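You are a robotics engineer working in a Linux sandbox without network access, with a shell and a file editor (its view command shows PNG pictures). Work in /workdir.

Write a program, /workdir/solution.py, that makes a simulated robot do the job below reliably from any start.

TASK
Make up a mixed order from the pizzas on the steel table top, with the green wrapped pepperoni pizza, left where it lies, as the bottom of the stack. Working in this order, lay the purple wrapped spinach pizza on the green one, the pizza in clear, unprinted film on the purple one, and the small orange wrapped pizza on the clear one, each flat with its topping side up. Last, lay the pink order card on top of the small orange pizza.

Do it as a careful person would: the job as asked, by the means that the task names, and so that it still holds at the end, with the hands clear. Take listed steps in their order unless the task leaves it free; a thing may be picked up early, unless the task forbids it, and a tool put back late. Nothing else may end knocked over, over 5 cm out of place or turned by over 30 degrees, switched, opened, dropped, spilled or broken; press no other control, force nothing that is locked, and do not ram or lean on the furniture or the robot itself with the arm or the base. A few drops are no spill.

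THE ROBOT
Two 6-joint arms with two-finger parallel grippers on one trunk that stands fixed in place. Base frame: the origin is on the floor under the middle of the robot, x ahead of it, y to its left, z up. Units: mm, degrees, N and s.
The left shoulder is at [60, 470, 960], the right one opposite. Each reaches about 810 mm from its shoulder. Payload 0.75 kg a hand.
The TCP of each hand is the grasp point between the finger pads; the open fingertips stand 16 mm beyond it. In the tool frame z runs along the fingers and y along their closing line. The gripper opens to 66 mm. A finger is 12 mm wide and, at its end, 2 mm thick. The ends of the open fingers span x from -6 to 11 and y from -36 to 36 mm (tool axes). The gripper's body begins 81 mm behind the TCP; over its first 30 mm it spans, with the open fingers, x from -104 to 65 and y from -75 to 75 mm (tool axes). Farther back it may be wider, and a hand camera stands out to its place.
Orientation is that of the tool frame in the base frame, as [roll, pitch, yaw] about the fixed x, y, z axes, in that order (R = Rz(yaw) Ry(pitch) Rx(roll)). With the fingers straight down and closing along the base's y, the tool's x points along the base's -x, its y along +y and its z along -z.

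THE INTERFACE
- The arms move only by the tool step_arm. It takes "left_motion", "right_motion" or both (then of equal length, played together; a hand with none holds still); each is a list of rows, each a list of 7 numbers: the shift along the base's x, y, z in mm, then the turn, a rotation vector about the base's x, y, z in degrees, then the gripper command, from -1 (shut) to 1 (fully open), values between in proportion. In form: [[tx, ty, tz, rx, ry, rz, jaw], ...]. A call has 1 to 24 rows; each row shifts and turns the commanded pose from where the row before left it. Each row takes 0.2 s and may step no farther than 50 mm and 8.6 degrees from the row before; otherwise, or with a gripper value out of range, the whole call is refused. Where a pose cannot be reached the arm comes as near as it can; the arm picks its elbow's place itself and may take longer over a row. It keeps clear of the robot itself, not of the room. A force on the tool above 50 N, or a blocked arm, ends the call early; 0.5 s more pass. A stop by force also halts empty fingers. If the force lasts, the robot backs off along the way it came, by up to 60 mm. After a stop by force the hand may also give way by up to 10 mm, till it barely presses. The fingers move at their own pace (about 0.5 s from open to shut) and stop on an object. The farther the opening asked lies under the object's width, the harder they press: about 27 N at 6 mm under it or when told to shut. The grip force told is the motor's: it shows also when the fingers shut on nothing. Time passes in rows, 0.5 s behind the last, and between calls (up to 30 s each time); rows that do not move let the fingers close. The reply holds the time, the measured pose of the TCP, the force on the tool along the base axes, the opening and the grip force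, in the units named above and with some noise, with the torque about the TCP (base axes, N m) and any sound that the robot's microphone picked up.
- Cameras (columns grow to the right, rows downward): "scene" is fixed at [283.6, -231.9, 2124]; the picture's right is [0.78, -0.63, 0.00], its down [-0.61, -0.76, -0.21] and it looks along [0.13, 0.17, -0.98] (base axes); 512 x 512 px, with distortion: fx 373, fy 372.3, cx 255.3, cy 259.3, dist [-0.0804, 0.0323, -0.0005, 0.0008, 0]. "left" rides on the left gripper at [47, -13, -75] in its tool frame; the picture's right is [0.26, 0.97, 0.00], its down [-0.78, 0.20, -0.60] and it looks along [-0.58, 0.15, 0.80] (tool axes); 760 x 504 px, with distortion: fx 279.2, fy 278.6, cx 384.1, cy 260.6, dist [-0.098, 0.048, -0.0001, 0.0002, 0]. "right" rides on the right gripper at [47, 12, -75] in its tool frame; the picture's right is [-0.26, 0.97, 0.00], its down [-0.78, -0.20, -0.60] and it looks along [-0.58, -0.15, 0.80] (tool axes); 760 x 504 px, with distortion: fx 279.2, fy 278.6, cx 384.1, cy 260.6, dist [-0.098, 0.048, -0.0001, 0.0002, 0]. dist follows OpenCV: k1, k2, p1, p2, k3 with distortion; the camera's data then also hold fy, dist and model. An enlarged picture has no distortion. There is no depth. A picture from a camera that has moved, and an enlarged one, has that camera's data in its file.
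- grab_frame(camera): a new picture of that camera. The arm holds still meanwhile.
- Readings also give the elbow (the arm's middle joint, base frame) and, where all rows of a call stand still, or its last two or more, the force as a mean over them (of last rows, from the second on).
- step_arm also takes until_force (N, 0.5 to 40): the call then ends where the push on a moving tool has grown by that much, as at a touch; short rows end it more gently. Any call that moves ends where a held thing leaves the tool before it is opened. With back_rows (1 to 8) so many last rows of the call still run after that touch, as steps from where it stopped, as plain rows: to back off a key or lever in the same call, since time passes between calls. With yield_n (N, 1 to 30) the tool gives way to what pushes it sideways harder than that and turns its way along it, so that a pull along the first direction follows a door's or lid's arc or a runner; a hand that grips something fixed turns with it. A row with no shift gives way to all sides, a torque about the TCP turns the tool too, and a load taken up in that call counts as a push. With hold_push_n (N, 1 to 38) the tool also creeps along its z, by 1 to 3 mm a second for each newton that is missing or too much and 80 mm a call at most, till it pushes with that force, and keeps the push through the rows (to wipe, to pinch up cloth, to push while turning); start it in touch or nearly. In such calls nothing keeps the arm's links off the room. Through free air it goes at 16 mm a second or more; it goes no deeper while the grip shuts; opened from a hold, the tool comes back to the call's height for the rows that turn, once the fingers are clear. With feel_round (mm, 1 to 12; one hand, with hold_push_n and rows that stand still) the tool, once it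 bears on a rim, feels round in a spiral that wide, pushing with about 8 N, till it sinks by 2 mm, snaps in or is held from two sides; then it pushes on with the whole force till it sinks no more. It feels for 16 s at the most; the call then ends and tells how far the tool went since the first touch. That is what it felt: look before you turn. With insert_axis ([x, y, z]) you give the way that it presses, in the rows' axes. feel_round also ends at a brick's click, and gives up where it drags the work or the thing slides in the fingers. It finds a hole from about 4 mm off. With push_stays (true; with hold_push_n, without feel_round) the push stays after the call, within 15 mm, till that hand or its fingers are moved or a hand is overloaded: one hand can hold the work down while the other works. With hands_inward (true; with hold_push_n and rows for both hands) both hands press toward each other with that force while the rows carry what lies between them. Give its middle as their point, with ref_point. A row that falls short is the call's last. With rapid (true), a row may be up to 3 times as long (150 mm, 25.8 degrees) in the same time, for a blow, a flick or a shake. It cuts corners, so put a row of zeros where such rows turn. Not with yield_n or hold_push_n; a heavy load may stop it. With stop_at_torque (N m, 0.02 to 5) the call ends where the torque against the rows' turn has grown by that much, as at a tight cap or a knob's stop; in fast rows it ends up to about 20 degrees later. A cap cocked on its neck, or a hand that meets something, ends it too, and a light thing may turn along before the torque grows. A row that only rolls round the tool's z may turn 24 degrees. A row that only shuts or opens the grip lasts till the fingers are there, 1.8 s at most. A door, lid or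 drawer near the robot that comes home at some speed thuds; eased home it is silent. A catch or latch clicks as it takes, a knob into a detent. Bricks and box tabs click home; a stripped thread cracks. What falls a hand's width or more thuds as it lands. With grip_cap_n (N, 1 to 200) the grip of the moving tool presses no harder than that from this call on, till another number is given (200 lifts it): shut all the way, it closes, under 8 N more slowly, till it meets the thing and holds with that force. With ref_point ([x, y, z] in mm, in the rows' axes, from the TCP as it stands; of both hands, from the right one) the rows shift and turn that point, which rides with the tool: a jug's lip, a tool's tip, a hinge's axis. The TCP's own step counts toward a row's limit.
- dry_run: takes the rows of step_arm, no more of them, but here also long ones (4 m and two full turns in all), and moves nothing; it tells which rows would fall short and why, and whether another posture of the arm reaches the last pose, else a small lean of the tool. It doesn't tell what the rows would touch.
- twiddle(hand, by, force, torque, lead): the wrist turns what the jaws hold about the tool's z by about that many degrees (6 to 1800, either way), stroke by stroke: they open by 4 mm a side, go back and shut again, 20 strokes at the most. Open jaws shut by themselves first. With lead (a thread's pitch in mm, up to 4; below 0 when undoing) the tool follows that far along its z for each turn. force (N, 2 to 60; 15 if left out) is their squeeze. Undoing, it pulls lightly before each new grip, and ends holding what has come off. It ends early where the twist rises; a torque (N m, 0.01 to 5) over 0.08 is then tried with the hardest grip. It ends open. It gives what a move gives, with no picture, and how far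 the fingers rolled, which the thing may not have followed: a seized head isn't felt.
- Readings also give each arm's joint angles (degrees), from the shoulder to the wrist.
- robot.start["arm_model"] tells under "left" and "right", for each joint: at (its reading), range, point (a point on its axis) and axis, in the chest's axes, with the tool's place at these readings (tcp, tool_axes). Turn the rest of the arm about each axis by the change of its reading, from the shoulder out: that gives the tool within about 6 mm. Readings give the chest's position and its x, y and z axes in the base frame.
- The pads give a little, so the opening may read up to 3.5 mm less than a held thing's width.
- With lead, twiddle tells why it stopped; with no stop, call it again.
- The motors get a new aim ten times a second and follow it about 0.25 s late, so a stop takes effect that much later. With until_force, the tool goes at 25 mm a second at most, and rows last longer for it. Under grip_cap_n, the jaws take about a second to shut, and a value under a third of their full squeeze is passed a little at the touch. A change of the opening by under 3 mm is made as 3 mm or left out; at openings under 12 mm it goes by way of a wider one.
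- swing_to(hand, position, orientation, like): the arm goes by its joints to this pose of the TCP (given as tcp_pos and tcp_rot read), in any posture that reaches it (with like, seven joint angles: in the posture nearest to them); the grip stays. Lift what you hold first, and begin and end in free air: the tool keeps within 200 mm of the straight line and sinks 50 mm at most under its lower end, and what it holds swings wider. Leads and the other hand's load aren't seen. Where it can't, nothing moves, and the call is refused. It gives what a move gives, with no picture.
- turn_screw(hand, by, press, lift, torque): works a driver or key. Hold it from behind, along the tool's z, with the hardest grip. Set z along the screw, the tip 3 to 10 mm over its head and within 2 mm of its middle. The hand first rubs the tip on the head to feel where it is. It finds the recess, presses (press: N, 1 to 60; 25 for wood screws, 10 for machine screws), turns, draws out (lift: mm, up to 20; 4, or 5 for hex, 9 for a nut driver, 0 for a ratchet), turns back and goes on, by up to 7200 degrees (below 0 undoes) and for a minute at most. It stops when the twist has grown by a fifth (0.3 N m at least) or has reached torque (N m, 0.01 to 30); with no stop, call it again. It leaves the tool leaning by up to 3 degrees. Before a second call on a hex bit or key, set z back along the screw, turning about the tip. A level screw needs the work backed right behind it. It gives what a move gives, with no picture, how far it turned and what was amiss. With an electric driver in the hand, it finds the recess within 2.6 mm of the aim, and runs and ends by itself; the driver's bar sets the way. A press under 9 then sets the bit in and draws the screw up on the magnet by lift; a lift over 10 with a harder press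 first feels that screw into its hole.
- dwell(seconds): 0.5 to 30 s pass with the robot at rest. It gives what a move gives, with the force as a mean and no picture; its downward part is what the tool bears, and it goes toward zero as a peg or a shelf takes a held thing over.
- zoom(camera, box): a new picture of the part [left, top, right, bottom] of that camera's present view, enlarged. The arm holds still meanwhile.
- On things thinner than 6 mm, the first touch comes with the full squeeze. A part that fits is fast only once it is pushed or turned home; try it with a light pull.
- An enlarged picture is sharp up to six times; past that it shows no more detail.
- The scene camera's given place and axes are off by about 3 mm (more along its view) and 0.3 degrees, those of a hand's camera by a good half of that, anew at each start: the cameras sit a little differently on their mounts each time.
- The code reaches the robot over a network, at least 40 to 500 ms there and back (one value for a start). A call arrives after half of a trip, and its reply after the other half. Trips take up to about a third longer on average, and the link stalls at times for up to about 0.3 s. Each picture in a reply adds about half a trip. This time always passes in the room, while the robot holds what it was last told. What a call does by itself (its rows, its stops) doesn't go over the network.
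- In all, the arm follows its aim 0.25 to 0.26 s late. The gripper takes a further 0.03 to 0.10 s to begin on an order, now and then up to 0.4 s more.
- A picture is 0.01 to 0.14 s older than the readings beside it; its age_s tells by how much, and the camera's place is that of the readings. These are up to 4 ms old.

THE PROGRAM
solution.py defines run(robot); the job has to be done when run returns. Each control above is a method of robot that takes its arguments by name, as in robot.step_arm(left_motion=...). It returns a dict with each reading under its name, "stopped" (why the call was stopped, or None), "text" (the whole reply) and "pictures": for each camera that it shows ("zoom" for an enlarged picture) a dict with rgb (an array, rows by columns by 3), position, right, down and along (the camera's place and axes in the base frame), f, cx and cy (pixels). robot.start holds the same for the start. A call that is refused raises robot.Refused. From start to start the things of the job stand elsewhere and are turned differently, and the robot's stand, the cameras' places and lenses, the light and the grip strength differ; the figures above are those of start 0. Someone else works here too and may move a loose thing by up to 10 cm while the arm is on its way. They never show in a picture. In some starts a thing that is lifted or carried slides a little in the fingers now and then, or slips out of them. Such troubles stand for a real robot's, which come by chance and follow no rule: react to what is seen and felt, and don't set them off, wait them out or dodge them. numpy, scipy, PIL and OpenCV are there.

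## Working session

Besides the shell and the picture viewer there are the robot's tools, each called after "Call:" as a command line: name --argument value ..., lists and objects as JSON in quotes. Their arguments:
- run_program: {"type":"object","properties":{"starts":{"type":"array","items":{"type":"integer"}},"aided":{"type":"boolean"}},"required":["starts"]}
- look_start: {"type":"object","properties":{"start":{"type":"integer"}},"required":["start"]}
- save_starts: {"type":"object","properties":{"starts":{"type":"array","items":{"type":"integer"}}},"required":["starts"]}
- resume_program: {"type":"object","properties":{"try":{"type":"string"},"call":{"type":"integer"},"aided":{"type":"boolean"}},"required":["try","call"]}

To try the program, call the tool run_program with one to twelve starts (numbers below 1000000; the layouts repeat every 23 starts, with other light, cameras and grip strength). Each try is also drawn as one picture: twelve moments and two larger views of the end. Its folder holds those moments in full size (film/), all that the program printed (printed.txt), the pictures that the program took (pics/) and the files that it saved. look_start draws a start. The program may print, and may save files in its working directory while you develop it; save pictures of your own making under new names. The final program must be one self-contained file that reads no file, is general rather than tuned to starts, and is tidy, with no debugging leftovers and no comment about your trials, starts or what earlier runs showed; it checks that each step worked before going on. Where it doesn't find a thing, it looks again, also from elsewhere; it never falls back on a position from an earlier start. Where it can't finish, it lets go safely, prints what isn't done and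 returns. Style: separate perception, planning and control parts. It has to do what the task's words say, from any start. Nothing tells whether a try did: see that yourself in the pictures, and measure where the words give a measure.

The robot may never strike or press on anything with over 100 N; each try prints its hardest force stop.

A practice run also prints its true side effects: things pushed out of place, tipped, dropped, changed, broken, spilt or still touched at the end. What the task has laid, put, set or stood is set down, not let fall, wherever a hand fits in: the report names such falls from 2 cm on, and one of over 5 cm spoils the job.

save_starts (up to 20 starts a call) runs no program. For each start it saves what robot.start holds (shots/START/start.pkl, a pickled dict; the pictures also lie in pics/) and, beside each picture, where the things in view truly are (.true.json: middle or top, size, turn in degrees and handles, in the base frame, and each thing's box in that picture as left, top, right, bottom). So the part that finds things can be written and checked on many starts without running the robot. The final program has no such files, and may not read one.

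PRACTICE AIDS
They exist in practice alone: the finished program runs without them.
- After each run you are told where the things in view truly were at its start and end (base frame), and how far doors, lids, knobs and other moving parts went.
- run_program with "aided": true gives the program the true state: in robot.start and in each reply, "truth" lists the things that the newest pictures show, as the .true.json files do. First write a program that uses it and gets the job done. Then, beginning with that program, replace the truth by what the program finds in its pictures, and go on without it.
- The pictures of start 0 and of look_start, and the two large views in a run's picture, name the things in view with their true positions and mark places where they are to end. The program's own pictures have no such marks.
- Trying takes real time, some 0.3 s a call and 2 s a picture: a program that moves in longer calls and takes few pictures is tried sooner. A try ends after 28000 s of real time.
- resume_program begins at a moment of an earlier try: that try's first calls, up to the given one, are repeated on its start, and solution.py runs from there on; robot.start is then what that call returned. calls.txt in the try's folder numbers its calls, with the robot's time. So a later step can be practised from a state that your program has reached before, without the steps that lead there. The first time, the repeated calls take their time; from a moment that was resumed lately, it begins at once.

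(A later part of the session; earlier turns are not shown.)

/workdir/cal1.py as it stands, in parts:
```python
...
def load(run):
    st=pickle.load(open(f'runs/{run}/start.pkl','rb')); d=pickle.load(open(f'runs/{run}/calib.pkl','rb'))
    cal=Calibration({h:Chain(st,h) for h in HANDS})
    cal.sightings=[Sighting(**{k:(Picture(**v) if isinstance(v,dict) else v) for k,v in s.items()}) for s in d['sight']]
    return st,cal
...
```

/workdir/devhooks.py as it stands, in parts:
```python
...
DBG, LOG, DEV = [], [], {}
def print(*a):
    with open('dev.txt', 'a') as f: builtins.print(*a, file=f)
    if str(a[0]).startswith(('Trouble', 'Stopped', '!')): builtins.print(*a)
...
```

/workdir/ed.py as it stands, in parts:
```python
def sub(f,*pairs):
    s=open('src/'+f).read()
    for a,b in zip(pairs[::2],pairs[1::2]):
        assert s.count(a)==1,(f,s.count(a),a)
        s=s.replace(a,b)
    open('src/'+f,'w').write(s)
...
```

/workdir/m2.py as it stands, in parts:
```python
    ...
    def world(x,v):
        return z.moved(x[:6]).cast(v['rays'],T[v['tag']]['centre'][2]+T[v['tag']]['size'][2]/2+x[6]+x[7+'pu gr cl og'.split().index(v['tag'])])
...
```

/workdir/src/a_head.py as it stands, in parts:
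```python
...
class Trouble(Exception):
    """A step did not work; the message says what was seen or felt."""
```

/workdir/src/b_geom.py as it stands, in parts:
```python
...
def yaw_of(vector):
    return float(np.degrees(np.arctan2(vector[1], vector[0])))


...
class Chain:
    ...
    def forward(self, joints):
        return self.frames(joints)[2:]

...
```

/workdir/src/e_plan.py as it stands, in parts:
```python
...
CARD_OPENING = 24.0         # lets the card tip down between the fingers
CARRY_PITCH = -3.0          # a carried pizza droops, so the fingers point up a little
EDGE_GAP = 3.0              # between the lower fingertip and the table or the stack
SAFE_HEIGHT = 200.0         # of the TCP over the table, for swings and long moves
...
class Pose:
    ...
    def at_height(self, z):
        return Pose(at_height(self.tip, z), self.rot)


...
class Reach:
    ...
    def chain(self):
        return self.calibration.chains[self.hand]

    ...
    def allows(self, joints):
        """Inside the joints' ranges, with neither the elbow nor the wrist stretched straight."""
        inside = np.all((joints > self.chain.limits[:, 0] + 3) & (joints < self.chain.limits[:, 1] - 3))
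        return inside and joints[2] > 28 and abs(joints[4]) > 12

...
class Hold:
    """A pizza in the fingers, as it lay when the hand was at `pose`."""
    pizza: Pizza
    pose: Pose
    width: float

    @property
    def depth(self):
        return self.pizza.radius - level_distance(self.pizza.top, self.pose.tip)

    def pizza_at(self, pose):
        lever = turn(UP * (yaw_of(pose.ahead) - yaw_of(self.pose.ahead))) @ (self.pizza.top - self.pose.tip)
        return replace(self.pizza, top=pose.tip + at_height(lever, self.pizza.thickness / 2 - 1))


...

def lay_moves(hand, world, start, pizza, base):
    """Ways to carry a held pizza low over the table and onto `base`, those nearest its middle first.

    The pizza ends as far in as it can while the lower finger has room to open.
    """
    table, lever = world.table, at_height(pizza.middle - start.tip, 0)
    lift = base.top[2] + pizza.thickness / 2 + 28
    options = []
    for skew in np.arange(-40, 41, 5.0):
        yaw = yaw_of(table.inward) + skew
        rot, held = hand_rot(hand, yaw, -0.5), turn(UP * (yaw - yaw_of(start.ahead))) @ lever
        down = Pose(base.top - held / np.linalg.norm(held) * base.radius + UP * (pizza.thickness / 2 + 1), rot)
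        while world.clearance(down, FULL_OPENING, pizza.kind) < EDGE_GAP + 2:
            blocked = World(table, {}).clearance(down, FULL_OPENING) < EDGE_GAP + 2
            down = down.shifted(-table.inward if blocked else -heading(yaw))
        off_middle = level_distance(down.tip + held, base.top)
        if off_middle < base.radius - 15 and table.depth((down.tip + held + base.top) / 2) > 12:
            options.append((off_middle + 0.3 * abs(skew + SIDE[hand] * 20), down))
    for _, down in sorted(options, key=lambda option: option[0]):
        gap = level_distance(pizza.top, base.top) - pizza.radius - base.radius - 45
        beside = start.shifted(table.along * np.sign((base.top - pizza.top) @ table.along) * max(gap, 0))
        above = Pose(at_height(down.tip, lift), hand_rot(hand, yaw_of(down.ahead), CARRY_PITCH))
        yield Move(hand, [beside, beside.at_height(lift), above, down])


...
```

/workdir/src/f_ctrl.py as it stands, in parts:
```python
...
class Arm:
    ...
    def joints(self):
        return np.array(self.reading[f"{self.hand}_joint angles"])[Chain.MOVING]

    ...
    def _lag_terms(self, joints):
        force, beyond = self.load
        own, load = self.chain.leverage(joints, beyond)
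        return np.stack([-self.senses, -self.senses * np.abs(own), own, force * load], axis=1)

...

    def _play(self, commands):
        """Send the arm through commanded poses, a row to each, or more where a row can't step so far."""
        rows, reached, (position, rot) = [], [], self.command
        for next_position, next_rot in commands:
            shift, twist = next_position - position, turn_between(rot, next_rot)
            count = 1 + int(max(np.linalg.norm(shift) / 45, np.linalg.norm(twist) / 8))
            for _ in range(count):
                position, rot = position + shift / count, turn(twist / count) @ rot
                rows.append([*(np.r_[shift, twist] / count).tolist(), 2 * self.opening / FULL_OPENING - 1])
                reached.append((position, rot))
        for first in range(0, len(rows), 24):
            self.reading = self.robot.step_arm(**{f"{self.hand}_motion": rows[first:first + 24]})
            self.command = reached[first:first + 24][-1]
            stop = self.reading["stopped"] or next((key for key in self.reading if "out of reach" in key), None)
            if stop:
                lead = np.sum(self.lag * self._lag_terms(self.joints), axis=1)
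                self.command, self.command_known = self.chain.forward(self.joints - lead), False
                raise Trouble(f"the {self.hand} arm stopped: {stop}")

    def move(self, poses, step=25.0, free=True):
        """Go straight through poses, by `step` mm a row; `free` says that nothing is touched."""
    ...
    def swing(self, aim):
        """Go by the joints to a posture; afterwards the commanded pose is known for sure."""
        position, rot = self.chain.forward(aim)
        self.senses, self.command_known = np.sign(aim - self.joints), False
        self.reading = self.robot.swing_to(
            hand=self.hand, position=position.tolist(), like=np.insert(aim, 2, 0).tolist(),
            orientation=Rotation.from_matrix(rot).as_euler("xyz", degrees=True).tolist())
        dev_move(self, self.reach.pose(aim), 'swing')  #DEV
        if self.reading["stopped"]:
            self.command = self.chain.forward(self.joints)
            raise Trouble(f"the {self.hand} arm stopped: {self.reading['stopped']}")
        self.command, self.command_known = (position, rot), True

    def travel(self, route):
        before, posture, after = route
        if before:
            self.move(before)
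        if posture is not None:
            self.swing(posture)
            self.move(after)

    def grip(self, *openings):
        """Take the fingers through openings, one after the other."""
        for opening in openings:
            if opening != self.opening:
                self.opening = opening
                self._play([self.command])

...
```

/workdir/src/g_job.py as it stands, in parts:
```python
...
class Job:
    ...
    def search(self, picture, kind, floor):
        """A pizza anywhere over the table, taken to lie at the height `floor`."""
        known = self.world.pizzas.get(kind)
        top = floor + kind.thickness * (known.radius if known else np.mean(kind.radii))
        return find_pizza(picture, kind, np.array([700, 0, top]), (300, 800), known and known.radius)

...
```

```bash
cd /workdir && cat ed.py sm.py mm.py t1.py rl.py lint.py; cat runs/011_start0/dev.txt | cut -c1-260 | tail -70
```

```text
def sub(f,*pairs):
    s=open('src/'+f).read()
    for a,b in zip(pairs[::2],pairs[1::2]):
        assert s.count(a)==1,(f,s.count(a),a)
        s=s.replace(a,b)
    open('src/'+f,'w').write(s)
def between(f,a,b,new):
    s=open('src/'+f).read(); i=s.index(a); j=s.index(b,i) if b else len(s)
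    open('src/'+f,'w').write(s[:i]+new+s[j:])
import sys,re,glob
for pat in sys.argv[1:]:
  for d in sorted(glob.glob(f'runs/{pat}*'),key=lambda d:int(d.split('start')[1])):
    o=d[5:]+':'; prev=''
    for l in open(d+'/dev.txt'):
        if m:=re.match(r'== (pizza (\w)\S* pizza|card) off (\d+) overhang (\S+)',l): o+=f' {(m[2] or "K").upper()}{m[3]}'+(f'/{m[4]}' if int(m[3])>110 else '')
        elif m:=re.match(r'(gripped|pinched) depth (\d+) width (\S+)( of (\S+) force (\S+))?',l): o+=f' g{m[2]}'+(f'w{float(m[3])-float(m[5]):+.0f}' if m[5] and abs(float(m[3])-float(m[5]))>1.2 else ''); F=m[6] or F
        elif m:=re.match(r'held: width (\S+) -> (\S+) \[(.*)\]',l):
            v=[float(x) for x in m[3].split()]; t=re.search(r"'tilt', (\d+)",prev); o+=f' [{"t"+t[1] if t else ""}'+(f' dw{float(m[2])-float(m[1]):.1f}' if abs(float(m[2])-float(m[1]))>.15 else '')+(f' s{v[0]:.0f},{v[2]:.0f}' if max(map(abs,v))>2.5 else '')+']'
        elif l.startswith(('Trouble','Stopped','!')): o+=' <'+l.strip()[:60]+'>'
        elif l.startswith('Done: lay'): o+=' |'
        prev=l
    print(o,'F',F)
import sys
from PIL import Image
run,size,*fs=sys.argv[1:]; size=int(size); n=min(len(fs),1600//size)
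ims=[Image.open(f'runs/{run}/pics/{f}.png') for f in fs]; ims=[i.resize((size,size*i.height//i.width)) for i in ims]; H=max(i.height for i in ims)
W=Image.new('RGB',(n*size,H*((len(fs)+n-1)//n)))
for i,im in enumerate(ims): W.paste(im,((i%n)*size,(i//n)*H))
W.save('pics/v.png')
exec(open('dev.py').read())
for s in sorted(int(s) for s in os.listdir('shots')):
    st=pickle.load(open(f'shots/{s}/start.pkl','rb')); T=json.load(open(f'shots/{s}/pics/000_scene.true.json'))['things']
    cal=Calibration({h:Chain(st,h) for h in HANDS}); Rr={h:Reach(h,cal) for h in HANDS}
    P={k:Pizza(k,at_height(t['centre'],t['foot_top_z'][1]),t['size'][0]/2) for k,t in zip((PURPLE,GREEN,CLEAR,ORANGE),T)}
    n=heading(T[4]['yaw']+90); tb=Table(at_height(T[4]['centre']-n*30,T[0]['foot_top_z'][0]),n); W=World(tb,P)
    Q={h:Rr[h].postures(rest_move(Rr[h],tb).poses[0])[0] for h in HANDS}; o=f'{s}:'; t0=time.time()
    def app(moves,tag):
        global o
        for i,m in enumerate(moves):
            r=Rr[m.hand].route(Q[m.hand],m.poses,W)
            if r:
                p=Rr[m.hand].path(Q[m.hand],r[0]); assert p is not None,tag
                q=p[-1] if r[1] is None else r[1]
                Q[m.hand]=Rr[m.hand].path(q,m.poses)[-1]; o+=f" {tag}{m.hand[0]}{i}{'S' if r[1] is not None else ''}"; return m
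        o+=f' {tag}:NONE'
    for h in HANDS:
        for place,side,pitch,roll in CALIBRATION_VIEWS:
            app(view_moves(Rr[h],sorted(P.values(),key=lambda p:-SIDE[h]*p.top[1])[place].top,side,pitch,roll),'v')
        app([rest_move(Rr[h],tb)],'rest')
    for b,k in zip(STACK_ORDER,STACK_ORDER[1:]):
        h='right' if k is ORANGE else 'left'; p=P[k]; p.top=p.top-n*max(0,tb.depth(p.top)-(1-GRIP_SHARE)*p.radius+3)
        m=app(grip_moves(h,W,p.middle,lambda _:p.radius,GRIP_SHARE*p.radius,3,k),'| g')
        for i,m2 in enumerate(lay_moves(h,W,m.poses[1].shifted(UP*18),p,P[b])):
            pa=Rr[h].path(Q[h],m2.poses)
            if pa: break
        if not pa: print(o,'FAIL',k.name,Q[h],[(x.tip,round(yaw_of(x.ahead))) for x in m2.poses]); continue
        d=m2.poses[-1]; o+=f' lay{i} {yaw_of(d.ahead):.0f}'; p.top=at_height(d.tip+d.ahead*(p.radius-m.depth),P[b].top[2]+p.thickness)
        Q[h]=Rr[h].path(pa[-1],[d.shifted(-d.ahead*70)])[-1]
        app(push_moves([Rr[h]],W,p,P[b].top),'push'); p.top=at_height(P[b].top,p.top[2])
    app([rest_move(Rr[h],tb)],'rest')
    c=Card(np.array([T[4]['centre']+n*38*a+tb.along*63*b for a,b in((1,1),(1,-1),(-1,-1),(-1,1))]))
    app(drag_moves([Rr[h]],W,[c.middle],-n*12),'| drag'); c.corners-=n*12
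    m=app(grip_moves(h,W,c.middle,lambda w:card_extent(c,w),16,1),'g')
    for i,m2 in enumerate(card_moves(Rr[h],W,m.poses[1],c,P[ORANGE])):
        pa=Rr[h].path(Q[h],m2.poses)
        if pa: break
    print(o,'card',i,pa and pa[-1].round(),'%.0fs'%(time.time()-t0))
exec(open('dev.py').read())
from PIL import Image
import re
def rcal(run):
    st=pickle.load(open(f'runs/{run}/start.pkl','rb')); d=pickle.load(open(f'runs/{run}/calib.pkl','rb'))
    cal=Calibration({h:Chain(st,h) for h in HANDS}); cal.camera_shifts=d['shifts']; cal._set(d['values'])
    cal.sightings=[Sighting(**{k:(Picture(**v) if isinstance(v,dict) else v) for k,v in s.items()}) for s in d['sight']]
    return st,cal
def rpic(f):
    d=json.load(open(f[:-3]+'json')); d['rgb']=np.array(Image.open(f).convert('RGB')); return Picture.of(d)
def rtable(run):
    v=[float(x) for x in re.findall(r'-?[\d.]+',[l for l in open(f'runs/{run}/dev.txt') if l.startswith('table')][0])]
    return Table(np.array(v[:3]),heading(v[3]))
import symtable,builtins,re
src=open('solution.py').read(); top=symtable.symtable(src,'s','exec')
known={s.get_name() for s in top.get_symbols() if s.is_assigned() or s.is_imported() or s.is_namespace()}|set(dir(builtins))
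def walk(t):
    for s in t.get_symbols():
        if s.is_global() and s.is_referenced() and s.get_name() not in known: print('UNDEFINED',t.get_name(),s.get_name())
    for c in t.get_children(): walk(c)
walk(top)
for n in set(re.findall(r'def (\w+)',src))|set(re.findall(r'^([A-Z_]+) =',src,re.M)):
    if len(re.findall(r'\b'+n+r'\b',src))<2 and n!='run': print('unused',n)
Done: lay the purple pizza on the green pizza.
seen purple pizza [ 577.9 -101.   927.2] R 147.1 (1.0,) ('err', [-3.1, 2.0, -1.8], 147.0, 'tilt', 0)
seen clear-wrapped pizza [556.9 503.5 903.2] R 143.6 (0.87,) ('err', [-2.1, 0.5, -1.8], 143.5, 'tilt', 0)
== pizza clear-wrapped pizza off 605 overhang 106
Trouble: the left arm stopped: left hand out of reach, approached as far as the arm can
trouble [388.  510.4 911.8] [('wrapp', [581.0, -103.0, 929.0], 159.0, 0), ('wrapp', [580.0, -104.0, 907.0], 177.0, 0), ('clear', [559.0, 503.0, 905.0], 177.0, 0), ('small', [560.0, -404.0, 909.0], 177.0, 1), ('order', [500.0, -556.0, 898.0], -93.0, 1), ('piece
p_rot: [88.4, 2.2, 81.8]
right_wrist_force: [9.9, -0.7, 0.5]
right_torque: [0.04, 0.25, -0.05]
right_width: 66.0
right_grip_force: 0.1
right_joint angles: [-10.0, -49.9, 0.0, 159.0, -5.3, -20.8, 92.8]
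right_elbow: [-128.3, -436.6, 1199.2]
left joints allow a turn about the tool's z of: [250.0, -90.0]
chest position: [0.1, -0.0, 960.1]
chest axes: [[1.0, 0.0, 0.0], [0.0, 1.0, 0.0], [0.0, 0.0, 1.0]]
  155 l F [ 388.  510. 1095.] err [-0.4  1.1 -1.7] q [-22 -38 156 -48 -36 127] w 65.7 
  157 l s [ 358.  534. 1095.] err [ 2.5  1.6 -3. ] q [-12 -48 160  -4 -21  89] w 65.7 
seen purple pizza [ 577.9 -101.1  927.2] R 147.1 (1.0,) ('err', [-3.1, 1.9, -1.8], 147.0, 'tilt', 0)
seen clear-wrapped pizza [556.9 503.6 903.1] R 143.5 (0.85,) ('err', [-2.1, 0.6, -1.9], 143.5, 'tilt', 0)
== pizza clear-wrapped pizza off 605 overhang 106
Trouble: the left arm stopped: left hand out of reach, approached as far as the arm can
trouble [387.2 511.3 911.3] [('wrapp', [581.0, -103.0, 929.0], 159.0, 0), ('wrapp', [580.0, -104.0, 907.0], 177.0, 0), ('clear', [559.0, 503.0, 905.0], 177.0, 0), ('small', [560.0, -404.0, 909.0], 177.0, 1), ('order', [500.0, -556.0, 898.0], -93.0, 1), ('piece
cp_rot: [88.4, 2.2, 81.8]
right_wrist_force: [9.7, -0.7, 0.3]
right_torque: [0.07, 0.25, 0.01]
right_width: 66.0
right_grip_force: 0.1
right_joint angles: [-10.0, -49.9, 0.0, 159.0, -5.3, -20.8, 92.8]
right_elbow: [-128.3, -436.6, 1199.2]
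left joints allow a turn about the tool's z of: [250.0, -90.0]
chest position: [0.1, -0.0, 960.1]
chest axes: [[1.0, 0.0, 0.0], [0.0, 1.0, 0.0], [0.0, 0.0, 1.0]]
  163 l F [ 387.  511. 1095.] err [ 1.   2.2 -2.2] q [-22 -38 156 -48 -35 126] w 65.7 
  165 l s [ 358.  534. 1095.] err [ 2.2  1.1 -3.8] q [-12 -48 160  -4 -20  89] w 65.7 
seen purple pizza [ 577.9 -101.   927.2] R 147.1 (1.0,) ('err', [-3.1, 2.0, -1.8], 147.0, 'tilt', 0)
seen clear-wrapped pizza [556.9 503.6 903.1] R 143.5 (0.84,) ('err', [-2.1, 0.6, -1.9], 143.5, 'tilt', 0)
== pizza clear-wrapped pizza off 605 overhang 106
Trouble: the left arm stopped: left hand out of reach, approached as far as the arm can
trouble [386.7 511.3 911.1] [('wrapp', [581.0, -103.0, 929.0], 159.0, 0), ('wrapp', [580.0, -104.0, 907.0], 177.0, 0), ('clear', [559.0, 503.0, 905.0], 177.0, 0), ('small', [560.0, -404.0, 909.0], 177.0, 1), ('order', [500.0, -556.0, 898.0], -93.0, 1), ('piece
p_rot: [88.4, 2.2, 81.8]
right_wrist_force: [9.4, -0.4, 1.8]
right_torque: [0.04, 0.25, -0.03]
right_width: 66.0
right_grip_force: 0.1
right_joint angles: [-10.0, -49.9, 0.0, 159.0, -5.3, -20.8, 92.8]
right_elbow: [-128.3, -436.6, 1199.2]
left joints allow a turn about the tool's z of: [250.0, -90.0]
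chest position: [0.1, -0.0, 960.1]
chest axes: [[1.0, 0.0, 0.0], [0.0, 1.0, 0.0], [0.0, 0.0, 1.0]]
  171 l F [ 387.  511. 1095.] err [ 1.1  2.2 -1.2] q [-23 -38 156 -48 -36 127] w 65.7 
  173 l s [ 358.  534. 1095.] err [ 1.9  1.3 -3.2] q [-11 -48 160  -3 -20  88] w 65.7 
seen purple pizza [ 577.9 -101.1  927.2] R 147.1 (1.0,) ('err', [-3.1, 1.9, -1.8], 147.0, 'tilt', 0)
seen clear-wrapped pizza [556.9 503.6 903.1] R 143.6 (0.86,) ('err', [-2.1, 0.6, -1.9], 143.5, 'tilt', 0)
== pizza clear-wrapped pizza off 605 overhang 106
Trouble: the left arm stopped: left hand out of reach, approached as far as the arm can
trouble [387.5 514.1 911.2] [('wrapp', [581.0, -103.0, 929.0], 159.0, 0), ('wrapp', [580.0, -104.0, 907.0], 177.0, 0), ('clear', [559.0, 503.0, 905.0], 177.0, 0), ('small', [560.0, -404.0, 909.0], 177.0, 1), ('order', [500.0, -556.0, 898.0], -93.0, 1), ('piece
p_rot: [88.4, 2.2, 81.8]
right_wrist_force: [9.7, -0.3, 0.3]
right_torque: [0.09, 0.27, -0.03]
right_width: 66.0
right_grip_force: 0.0
right_joint angles: [-10.0, -49.9, 0.0, 159.0, -5.3, -20.9, 92.8]
right_elbow: [-128.3, -436.6, 1199.2]
left joints allow a turn about the tool's z of: [250.0, -90.0]
chest position: [0.1, -0.0, 960.1]
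chest axes: [[1.0, 0.0, 0.0], [0.0, 1.0, 0.0], [0.0, 0.0, 1.0]]
  179 l F [ 388.  514. 1095.] err [ 0.  -1.5 -0.9] q [-22 -39 156 -48 -36 127] w 65.7 
  180 l s [ 358.  534. 1095.] err [ 2.   0.9 -3.7] q [-12 -48 160  -5 -20  90] w 65.7 
Stopped, as the left arm stopped: left hand out of reach, approached as far as the arm can. Not done: lay the clear-wrapped pizza on the purple pizza; lay the orange pizza on the clear-wrapped pizza; lay the order card on the orange pizza.
```

```bash
cd /workdir && ls runs/ runs/011_start0 | head -80; python3 - <<'E'
import pickle
s=pickle.load(open('shots/0/start.pkl','rb'))
print({k:v for k,v in s.items() if k not in('pictures','text')})
E
```

```text
runs/:
002_start0
003_start0
004_start0
005_start0
006_start0
006_start16
006_start5
007_start0
007_start5
008_start0
008_start5
009_start0
009_start5
010_start0
010_start1
010_start14
010_start5
011_start0
011_start1
011_start12
011_start2
011_start6
011_start7
011_start8
011_start9

runs/011_start0:
calib.pkl
calls.txt
dev.txt
film
film.png
log.pkl
pics
printed.txt
solution.py
start.pkl
{'stopped': None, 'time_s': 0.0, 'left_tcp_pos': [356.8, 682.3, 1055.4], 'left_tcp_rot': [-178.9, -1.8, 180.0], 'left_wrist_force': [1.3, -0.5, -0.2], 'left_torque': [0.0, -0.03, -0.03], 'left_width': 66.0, 'left_grip_force': 0.1, 'left_joint angles': [-35.5, 2.4, 0.0, 88.0, -0.2, 91.7, -35.5], 'left_elbow': [119.0, 512.1, 1257.1], 'right_tcp_pos': [310.7, -170.6, 1069.4], 'right_tcp_rot': [-179.4, -0.4, 180.0], 'right_wrist_force': [-0.9, -0.4, -0.2], 'right_torque': [0.03, -0.05, -0.02], 'right_width': 66.0, 'right_grip_force': 0.1, 'right_joint angles': [50.1, 6.6, 0.0, 80.0, 0.0, 94.2, 50.0], 'right_elbow': [119.9, -398.1, 1250.9], 'chest position': [0.1, -0.0, 960.1], 'chest axes': [[1.0, 0.0, 0.0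], [0.0, 1.0, 0.0], [0.0, 0.0, 1.0]], 'arm_model': {'left': {'at': [-35.47, 2.44, 0.0, 87.99, -0.2, 91.69, -35.52], 'range': [[-175.0, 175.0], [-104.0, 70.0], [0.0, 0.0], [2.0, 178.0], [-175.0, 175.0], [-105.0, 126.0], [-175.0, 175.0]], 'point': [[60.0, 470.0, -48.1], [60.0, 470.0, 0.0], [60.0, 470.0, 0.0], [118.8, 511.9, 297.2], [281.7, 628.0, 295.7], [363.2, 686.0, 295.0], [359.8, 684.0, 190.3]], 'axis': [[0.0, 0.0, -1.0], [-0.5802, 0.8145, 0.0], [0.0, 0.0, 0.0], [-0.5802, 0.8145, 0.0], [-0.8144, -0.5802, 0.0074], [-0.5802, 0.8145, 0.0035], [0.0321, 0.0186, 0.9993]], 'slides': [False, False, False, False, False, False, False], 'tcp': [356.8, 682.3, 95.4], 'tool_axes': [[-0.9995, 0.0004, 0.0313], [-0.0002, 0.9998, -0.0186], [-0.0313, -0.0186, -0.9993]]}, 'right': {'at': [50.08, 6.57, 0.0, 80.01, -0.03, 94.18, 49.98], 'range': [[-175.0, 175.0], [-104.0, 70.0], [0.0, 0.0], [2.0, 178.0], [-175.0, 175.0], [-105.0, 126.0], [-175.0, 175.0]], 'point': [[60.0, -470.0, -48.0], [60.0, -470.0, 0.0], [60.0, -470.0, 0.0], [120.0, -398.3, 291.2], [248.1, -245.2, 303.1], [312.2, -168.6, 309.1], [311.3, -169.7, 204.4]], 'axis': [[0.0, 0.0, 1.0], [-0.7669, 0.6418, 0.0], [0.0, 0.0, 0.0], [-0.7669, 0.6418, 0.0], [0.6406, 0.7655, 0.0596], [-0.7669, 0.6418, -0.0006], [-0.008, -0.0105, -0.9999]], 'slides': [False, False, False, False, False, False, False], 'tcp': [310.7, -170.7, 109.4], 'tool_axes': [[-1.0, -0.0008, 0.0072], [-0.0009, 0.9999, -0.0105], [-0.0072, -0.0105, -0.9999]]}}}
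```

```bash
cd /workdir && grep -n -i "reach" runs/011_start0/calls.txt | cut -c1-600 | head; grep -n -B12 -m1 "Trouble" runs/011_start0/dev.txt | cut -c1-220; grep -h " q \[" runs/01*/dev.txt | python3 -c "
import sys,re,numpy as np
Q=[];L=[]
for l in sys.stdin:
    m=re.search(r' q \[(.*?)\]',l)
    q=[int(x) for x in m[1].split()]; Q.append(q); L.append(l)
Q=np.array(Q); print(Q.min(0),Q.max(0))
for q,l in zip(Q,L):
    if q[2]>=162 or q[4]<-93: print(l[:130].strip())
"
```

```text
80-seen purple pizza [505.8 -70.2 927.2] R 147.1 (1.0,) ('err', [-2.2, 1.8, -1.8], 147.0, 'tilt', 0)
81-== pizza purple pizza off 80 overhang 133
82-  134 l T [355.  -3. 927.] err [-0.1  0.8  0.6] q [ 76  31 107  64 -57  49] w 0.0 
83-  139 l F [444. -43. 927.] err [-1.4 -0.4 -2.5] q [ 66  40  89  62 -46  42] w 0.0 
84-  141 l T [355.  -3. 927.] err [-0.6 -0.3  0.1] q [ 76  31 107  63 -57  49] w 0.0 
85-seen nothing [1.23, ('share', 1.0), ('share', 0.45)]
86-seen purple pizza [ 577.9 -101.2  927.2] R 147.0 (1.0,) ('err', [-3.1, 1.8, -1.8], 147.0, 'tilt', 0)
87-== pizza purple pizza off 2 overhang 59
88-Done: lay the purple pizza on the green pizza.
89-seen purple pizza [ 577.9 -101.   927.2] R 147.1 (1.0,) ('err', [-3.1, 2.0, -1.8], 147.0, 'tilt', 0)
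90-seen clear-wrapped pizza [556.9 503.5 903.2] R 143.6 (0.87,) ('err', [-2.1, 0.5, -1.8], 143.5, 'tilt', 0)
91-== pizza clear-wrapped pizza off 605 overhang 106
92:Trouble: the left arm stopped: left hand out of reach, approached as far as the arm can
[ -49  -51   29  -75 -100 -158] [ 79  67 164 154 101 142]
131 l T [388. 518. 905.] err [ 1.2 -1.   3.3] q [-25  28 164 -32 -99  81] w 65.7
171 r T [ 391. -388.  908.] err [-0.2 -1.2  1.9] q [ 42  25 161  40 -97  97] w 66.0
179 r T [ 410. -390.  911.] err [-1.  -0.7  0.6] q [ 37  25 159  34 -96  95] w 65.4
181 r T [ 382. -389.  908.] err [-0.1 -1.1 -0. ] q [ 44  26 163  42 -98  99] w 65.4
150 l T [364. 551. 901.] err [0.4 1.3 0.5] q [-49  28 163 -60 -98  76] w 65.9
160 l T [361. 554. 905.] err [ 1.  -0.6 -0.2] q [-49  27 163 -60 -98  76] w 65.9
222 r T [ 442. -459.  908.] err [-0.8  1.1  0.2] q [ -1  24 158   2 -94  88] w 65.9
216 l T [414. 480. 913.] err [ 0.2 -0.3 -0.9] q [ -4  25 163  -1 -98  88] w 65.7
266 r T [ 401. -394.  910.] err [ 0.7 -0.4 -0.6] q [ 34  23 160  44 -94  90] w 66.0
336 r T [ 426. -559.  899.] err [-1.   0.8  3. ] q [-27  26 158 -17 -96  88] w 66.0
156 l T [407. 498. 907.] err [-1.1  1.4 -1. ] q [-20  27 162 -21 -97  91] w 66.0
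200 r T [ 405. -406.  909.] err [ 0.2 -0.9 -1.2] q [ 31  25 161  34 -94  90] w 66.0
215 r T [ 388. -407.  909.] err [ 0.7 -0.4 -0.5] q [ 34  26 163  38 -96  92] w 66.0
254 r T [ 409. -564.  898.] err [ 1.1  0.9 -0.2] q [-30  29 159 -27 -96  83] w 65.7
145 l T [401. 457. 904.] err [-0.4 -0.9 -1.6] q [   8   28  164    8 -100   89] w 66.0
```

```bash
cd /workdir && python3 sm.py 010 011; head -c 1500 runs/011_start0/calls.txt; cat dev.py
```

```text
010_start0: P305/61 g52 [t4 dw0.6 s4,-2] [t1 s-14,3] P59 P2 | C606/113 g50 [t5 dw0.3 s6,-4] [t3 dw0.3 s-6,2] C57 C4 | O306/38 g35 O307/47 g44 [t5 dw0.6] [t5 dw0.6 s-3,2] O72 O3 | <Trouble: the card isn't to be seen> <Trouble: the card isn't to be seen> <Trouble: the card isn't to be seen> <Trouble: the card isn't to be seen> <Stopped, as the card isn't to be seen. Not done: lay the ord> F 26.5
010_start1: P311/43 g40 P314/54 g51 [t2] [t3 dw0.4 s-11,-0] P56 P0 | C696/108 g52 [t3 dw0.2] [t7 dw1.4 s-10,-1] C71 C74 C77 C82 C85 C91 C93 C94 C97 C98 C74 C79 C75 <Stopped, as too many attempts. Not done: lay the clear-wrapp> F 25.1
010_start5: P300/59 g52 [t0] [t1] P60 P2 | C623/57 g51 [t0] [t1] C61 C0 | O307/39 g36 O307/47 g44 [t1] [t1] O69 O2 | K467/1.1 K467/4.3 K467/7.7 K468/10.3 K468/12.4 K468/13.1 K468/14.1 g10 K15 | F 29.9
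010_start14: P330/41 g38 P332/50 g47 [t0] [t1] P55 P2 | C612/29 g26w+7 C612/47 g44w+3 [t1 dw-3.5] [t0 dw-3.5] C53 C3 | O292/39 g36 [t1] [t1] O60 O4 | K485/-8.1 K484/21.2 g16 K2 | F 31.1
011_start0: P304/59 g56 P307/72 g66 [t4] [t2 s2,-7] P80 P2 | C605/106 <Trouble: the left arm stopped: left hand out of reach, appro> C605/106 <Trouble: the left arm stopped: left hand out of reach, appro> C605/106 <Trouble: the left arm stopped: left hand out of reach, appro> C605/106 <Trouble: the left arm stopped: left hand out of reach, appro> <Stopped, as the left arm stopped: left hand out of reach, ap> F 26.8
011_start1: P310/43 g40 P316/72 g68 [t2 dw0.5] [t4 dw1.2] P70 P1 | C694/108 g66 [t4 dw1.2] [t4 dw1.2 s-7,-0] C77 C4 | O300/49 g46 O301/64 g59 [t1 dw0.3] [t1 dw0.4] O88 O1 | K471/14.8 K471/18.7 g16 K6 | F 25.2
011_start2: P275/51 g48 P281/65 g60 [t3] [t3 s-1,-4] P72 P1 | C587/40 g37 C585/63 g58 [t3] [t3 s-1,-8] C75 C0 | O299/46 g43 O300/56 g51 [t5 s-3,-1] [t4] O73 O3 | K463/11.7 K463/19.6 g16 K7 | F 24.7
011_start6: P304/57 g54 P307/69 g65 [t3 dw1.0] [t5 dw1.3 s-37,8] P57 P4 | C605/103 g64 [t4 dw1.4] [t4 dw1.4 s-5,2] C70 C2 | O301/44 g41 O303/61 g56 [t4 dw0.7] [t5 dw1.3 s-2,13] O71 O2 | K463/29.4 g16 K7 | F 27.6
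011_start7: P310/42 g39 P314/72 g68 [t2] [t3] P73 P1 | C612/108 g66 [t2] [t2] C76 C2 | O295/48 g45 O299/62 g58 [t3] [t2] O84 O15 <Trouble: no arm can push it to the middle> O1 | K461/23.5 g16 K14 | F 32.6
011_start8: <Trouble: it found no way there; nothing moved> P305/57 g54 P309/69 g66 [t1] [t2] P71 P2 | C605/103 g64 [t0 dw0.4] [t3 dw0.9] C73 C2 | O302/44 g41 O302/62 g57 [t2] [t3] O81 O3 | K462/28.1 g16 K6 | F 30.1
011_start9: P284/53 g50 P287/66 g61 [t3] [t3] P67 P1 | C591/42 g39 C589/64 g59 [t2] [t2] C69 C1 | O290/48 g45 O292/57 g52 [t3] [t3] O77 O1 | K460/18.9 g16 K9 | F 31.8
011_start12: P298/49 g46 P301/64 g60 [t3 dw0.7] [t4 dw1.1] P63 P2 | C603/37 g34 C601/63 g58 [t4 dw1.2 s5,0] [t4 dw1.6 s-8,2] C68 C6 | O299/46 g43 O302/57 g51 [t2] [t1] O73 O10 O8 | K464/10.0 K465/19.7 g16 K9 | F 22.3
1 2.9 s swing_to
2 5.9 s swing_to
3 6.0 s grab_frame
4 6.6 s zoom
5 6.8 s dry_run
6 7.3 s zoom
7 7.6 s dry_run
8 8.0 s zoom
9 8.2 s dry_run
10 8.6 s zoom
11 8.8 s dry_run
12 13.4 s step_arm
13 13.5 s zoom
14 13.6 s grab_frame
15 17.4 s step_arm
16 17.5 s zoom
17 17.6 s grab_frame
18 23.2 s step_arm
19 23.3 s zoom
20 23.4 s grab_frame
21 25.9 s step_arm
22 29.4 s swing_to
23 30.2 s step_arm
24 30.2 s zoom
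25 30.3 s grab_frame
26 32.8 s step_arm
27 35.8 s swing_to
28 36.6 s step_arm
29 36.7 s zoom
30 36.7 s grab_frame
31 41.4 s step_arm
32 41.5 s zoom
33 41.5 s grab_frame
34 44.5 s step_arm
35 47.4 s swing_to
36 48.1 s step_arm
37 49.9 s step_arm
38 50.0 s zoom
39 50.0 s grab_frame
40 54.4 s step_arm
41 54.5 s zoom
42 54.6 s grab_frame
43 60.4 s step_arm
44 60.5 s zoom
45 60.6 s grab_frame
46 63.3 s step_arm
47 66.8 s swing_to
48 67.6 s step_arm
49 67.6 s zoom
50 67.7 s grab_frame
51 70.5 s step_arm
52 73.7 s swing_to
53 74.5 s step_arm
54 74.5 s zoom
55 74.6 s grab_frame
56 79.5 s step_arm
57 79.6 s zoom
58 79.7 s grab_frame
59 82.8 s step_arm
60 85.8 s swing_to
61 86.5 s step_arm
62 86.6 s grab_frame
63 86.9 s zoom
64 87.1 s dry_run
65 87.4 s zoom
66 87.6 s dry_run
67 87.9 s zoom
68 88.0 s dry_run
69 88.3 s zoom
70 88.5 s dry_run
71 91.4 s zoom
72 91.6 s dry_run
73 91.7 s zoom
74 91.9 s dry_run
75 95.7 s step_arm
76 95.8 s zoom
77 96.0 s dry_run
78 99.2 s step_arm
79 100.1 s step_arm
80 101.1 s step_arm
81 102.0 s step_arm
82 102.1 s dry_run
83 103.2 s step_arm
84 104.2 s steimport glob,pickle,json,time,sys,os
DBG=[]
exec(''.join(open(f).read() for f in sorted(glob.glob('src/[a-y]_*.py'))))
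np.set_printoptions(precision=1,suppress=True,linewidth=200)
```

```bash
cd /workdir && python3 - <<'E'
from ed import *
sub('e_plan.py',
'''        """Inside the joints' ranges, with neither the elbow nor the wrist stretched straight."""''',
'''        """Inside the joints' ranges, not folded onto itself, and with neither elbow nor wrist straight."""''',
'inside and joints[2] > 28 and','inside and 28 < joints[2] < 162.5 and',
'''def lay_moves(hand, world, start, pizza, base):''','''def lay_moves(hand, world, start, hold, base):''',
'''    table, lever = world.table, at_height(pizza.middle - start.tip, 0)
    lift = base.top[2] + pizza.thickness / 2 + 28
''','''    table, pizza = world.table, hold.pizza_at(start)
    lever, lift = at_height(pizza.middle - start.tip, 0), base.top[2] + pizza.thickness / 2 + 28
''',
'yaw_of(down.ahead), CARRY_PITCH))','yaw_of(down.ahead), hold.pitch))',
'''    width: float

''','''    gape: float = 0.0       # how far its weight has prised the fingers open

    @property
    def pitch(self):
        """A carried pizza droops, so the fingers point up a little."""
        return -3 - np.clip(1.5 * self.gape, 0, 4)

''',
'''CARRY_PITCH = -3.0          # a carried pizza droops, so the fingers point up a little
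''','')
sub('f_ctrl.py',
'''        position, rot = self.chain.forward(aim)
        self.senses, self.command_known = np.sign(aim - self.joints), False
''','''        (position, rot), senses = self.chain.forward(aim), np.sign(aim - self.joints)
''',
'''        if self.reading["stopped"]:
            self.command = self.chain.forward(self.joints)
            raise Trouble(f"the {self.hand} arm stopped: {self.reading['stopped']}")
        self.command, self.command_known = (position, rot), True
''','''        self.command, self.command_known, self.senses = (position, rot), True, senses
        self._check_stop()
''',
'''            stop = self.reading["stopped"] or next((key for key in self.reading if "out of reach" in key), None)
            if stop:
                lead = np.sum(self.lag * self._lag_terms(self.joints), axis=1)
                self.command, self.command_known = self.chain.forward(self.joints - lead), False
                raise Trouble(f"the {self.hand} arm stopped: {stop}")
''','''            self._check_stop()
''',
'''    def _play(self, commands):''','''    def _check_stop(self):
        stop = self.reading["stopped"] or next((key for key in self.reading if "out of reach" in key), None)
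        if stop:
            lead = np.sum(self.lag * self._lag_terms(self.joints), axis=1)
            self.command, self.command_known = self.chain.forward(self.joints - lead), False
            raise Trouble(f"the {self.hand} arm stopped: {stop}")

    def _play(self, commands):''',
'''    def travel(self, route):
        before, posture, after = route
        if before:
            self.move(before)
        if posture is not None:
            self.swing(posture)
            self.move(after)
''','''    def travel(self, route):
        """Go along a route; False if the robot finds no way for its swing."""
        before, posture, after = route
        if before:
            self.move(before)
        if posture is not None:
            try:
                self.swing(posture)
            except self.robot.Refused:
                print('! swing refused', self.joints, posture)  #DEV
                return False
            self.move(after)
        return True
''')
E
grep -n -B3 -A6 "Trouble" runs/011_start8/dev.txt | cut -c1-200 | head -30; grep -n -A22 "Done: lay the orange" runs/011_start6/dev.txt | cut -c1-230
```

```text
11-  25 r T [ 467. -357. 1068.] err [ 2.  -0.2 -2.6] q [ 42  -3 134  66 -66  -1] w 66.0 
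12-view right 0 orange pizza 78
13-  28 r T [ 469. -357. 1100.] err [ 2.1  0.7 -4.7] q [ 42  -7 131  68 -63  -9] w 66.0 
14:Trouble: it found no way there; nothing moved
15-trouble [ 471.2 -356.6 1095.3] [('wrapp', [621.0, 159.0, 905.0], -179.0, 0), ('wrapp', [625.0, -146.0, 905.0], -179.0, 0), ('clear', [566.0, 458.0, 903.0], -179.0, 0), ('small', [624.0, -446.0, 907
16-ot: [88.5, 47.9, 74.6]
17-right_wrist_force: [-2.4, 0.5, -10.3]
18-right_torque: [-0.12, -0.35, -0.23]
19-right_width: 66.0
20-right_grip_force: 0.0
159:Done: lay the orange pizza on the clear-wrapped pizza.
160-seen orange pizza [ 589.4 -118.3  963. ] R 124.6 (0.98,) ('err', [2.4, -0.3, 0.0], 125.0, 'tilt', 0)
161-  252 r T [ 361. -530. 1094.] err [ 0.2  1.8 -4. ] q [-10 -49 161   2 -21  84] w 65.7 
162-seen card [ 486.4 -570.3  893.8]  (array([1., 1.]), 1.0) ('err', [2.4, -0.3, -1.2], 63.5, 'tilt', 0)
163-== card off 463 overhang 29.4
164-  254 r T [ 409. -564.  898.] err [ 1.1  0.9 -0.2] q [-30  29 159 -27 -96  83] w 65.7 
165-seen card [ 486.6 -569.4  895.8]  (array([1., 1.]), 1.0) ('err', [2.6, 0.6, 0.8], 63.5, 'tilt', 0)
166-  257 r F [ 464. -568.  898.] err [0.2 0.9 1.1] q [-23  28 150 -20 -86  88] w 65.7 
167-pinched depth 16 width 1.3 [ 465.9 -567.1  899.2] [('order', [484.0, -570.0, 899.0], -94.0, 0)]
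168-  261 r F [ 488. -530.  913.] err [-0.   1.8  0.5] q [-11  24 148  -8 -81  88] w 1.3 
169-seen card [ 509.3 -532.1  910.8]  (array([1., 1.]), 0.97) ('err', [2.3, -1.1, -2.2], 63.5, 'tilt', 0)
170-  269 r T [ 574. -118. 1064.] err [-1.3  1.9 -1.2] q [ 45  22  80 120 -37 -20] w 1.3 
171-  272 r F [ 574. -118. 1004.] err [ 0.5  1.8 -0.4] q [ 45  25  86 107 -33  -6] w 1.3 
172-dip [ 574.9 -116.2 1003.3] [('wrapp', [588.0, -119.0, 925.0], 172.0, 0), ('wrapp', [593.0, -120.0, 904.0], 176.0, 0), ('clear', [587.0, -117.0, 944.0], 155.0, 0), ('small', [587.0, -118.0, 963.0], -166.0, 0), ('order', [591.0,
173-opened [ 575.  -116.8 1000.3] [('wrapp', [588.0, -119.0, 925.0], 172.0, 0), ('wrapp', [593.0, -120.0, 904.0], 176.0, 0), ('clear', [587.0, -117.0, 944.0], 155.0, 0), ('small', [587.0, -118.0, 963.0], -166.0, 0), ('order', [590
174-  278 r F [ 578. -118.  988.] err [ 0.3  0.  -0.1] q [ 43  28  74 141 -41 -38] w 24.1 
175-down [ 578.2 -117.5  987.7] [('wrapp', [588.0, -119.0, 925.0], 172.0, 0), ('wrapp', [593.0, -120.0, 904.0], 176.0, 0), ('clear', [587.0, -117.0, 944.0], 155.0, 0), ('small', [587.0, -118.0, 963.0], -166.0, 0), ('order', [593.0
176-  282 r F [ 543. -123. 1028.] err [-1.9  3.2  0.5] q [ 46  21  78 142 -46 -38] w 24.4 
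177-seen orange pizza [ 589.3 -118.3  963. ] R 124.6 (0.89,) ('err', [2.3, -0.3, 0.0], 125.0, 'tilt', 0)
178-  284 r T [ 541. -120. 1094.] err [-1.3  2.6 -2.1] q [ 46  21  67 147 -55 -47] w 66.0 
179-  288 r s [ 361. -530. 1094.] err [ 2.4  0.1 -3.4] q [-10 -48 160   2 -20  84] w 66.0 
180-  289 r T [ 361. -530. 1094.] err [-0.1 -0.4 -3. ] q [-11 -49 160  -2 -20  87] w 66.0 
181-seen card [ 595.8 -129.1  893.8]  (array([1.1, 1.1]), 0.99) ('err', [1.8, -12.1, -81.2], 63.5, 'tilt', 0)
```

```bash
cd /workdir && grep -h "^pinched" runs/0*/dev.txt | cut -c1-30 | sort | uniq -c; grep -h " q \[" runs/01*/dev.txt | grep -o " w [0-9.]* " | awk '$2<3' | sort | uniq -c; python3 -c "
import json
for s in (0,1,5,12):
    T=json.load(open(f'shots/{s}/pics/000_scene.true.json'))['things']
    print([(t['name'],t.get('centre'),t.get('size')) for t in T[3:9]])
"; grep -n -A12 "== card off 467 overhang 1.1" runs/010_start5/dev.txt | cut -c1-200
```

```text
      1 pinched depth 10 width 1.2 [ 5
      1 pinched depth 16 width 1.2 [ 5
      1 pinched depth 16 width 1.3 [ 4
      2 pinched depth 16 width 1.3 [ 5
      1 pinched depth 16 width 1.4 [ 4
      2 pinched depth 16 width 1.5 [ 5
      1 pinched depth 16 width 1.6 [ 4
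    138  w 0.0 
      6  w 1.2 
     15  w 1.3 
      3  w 1.4 
      3  w 1.5 
[('small wrapped pizza', [560.0, -404.0, 909.0], [254.0, 254.0, 22.0]), ('order card', [500.0, -556.0, 898.0], [127.0, 76.0, 2.0])]
[('small wrapped pizza', [633.0, -449.0, 906.0], [261.0, 261.0, 22.0]), ('order card', [581.0, -615.0, 895.0], [127.0, 76.0, 2.0])]
[('small wrapped pizza', [653.0, -344.0, 920.0], [257.0, 257.0, 22.0]), ('order card', [610.0, -503.0, 910.0], [127.0, 76.0, 2.0])]
[('small wrapped pizza', [590.0, -422.0, 910.0], [228.0, 228.0, 19.0]), ('order card', [550.0, -585.0, 901.0], [127.0, 76.0, 2.0])]
154:== card off 467 overhang 1.1
155-  234 r T [ 359. -528. 1107.] err [ 0.2 -0.   0.4] q [-11 -51 158  -1 -16  88] w 14.3 
156-  236 r s [ 622. -500. 1109.] err [-0.8 -1.5 -7. ] q [-3 21 55 -1 74 -3] w 14.3 
157-  239 r T [ 618. -500.  937.] err [-0.1  2.2 -2.3] q [-3 23 85 -1 43 -3] w 14.3 
158-  241 r F [ 618. -500.  912.] err [ 0.5 -2.2  3.7] q [-3 24 88 -1 39 -3] w 14.3 
159-  242 r F [ 598. -501.  912.] err [ 2.  -0.4  3.9] q [-4 20 93 -1 36 -3] w 14.3 
160-  244 r F [ 600. -502.  942.] err [ 0.  -0.8 -0.9] q [-4 19 90 -1 41 -3] w 14.3 
161-seen orange pizza [634.6 -34.5 978.4] R 128.1 (0.99,) ('err', [-0.4, 2.5, -0.6], 128.5, 'tilt', 0)
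162-seen nothing [1.22, ('share', 0.99), ('card', array([1., 1.]), 0.78, array([182., 118., 148.]))]
163-  248 r T [ 600. -503. 1107.] err [ 0.8 -1.9 -0.8] q [-4 17 61 -1 72 -3] w 65.7 
164-  251 r s [ 359. -529. 1107.] err [ 2.4  0.2 -6.4] q [-11 -50 158  -2 -16  88] w 65.7 
165-  252 r T [ 359. -529. 1107.] err [ 0.3 -0.4 -2. ] q [-12 -50 158  -2 -16  88] w 65.7 
166-seen card [ 606.7 -501.3  907.1]  (array([1., 1.]), 1.0) ('err', [-0.3, 1.7, -2.9], 63.5, 'tilt', 0)
```

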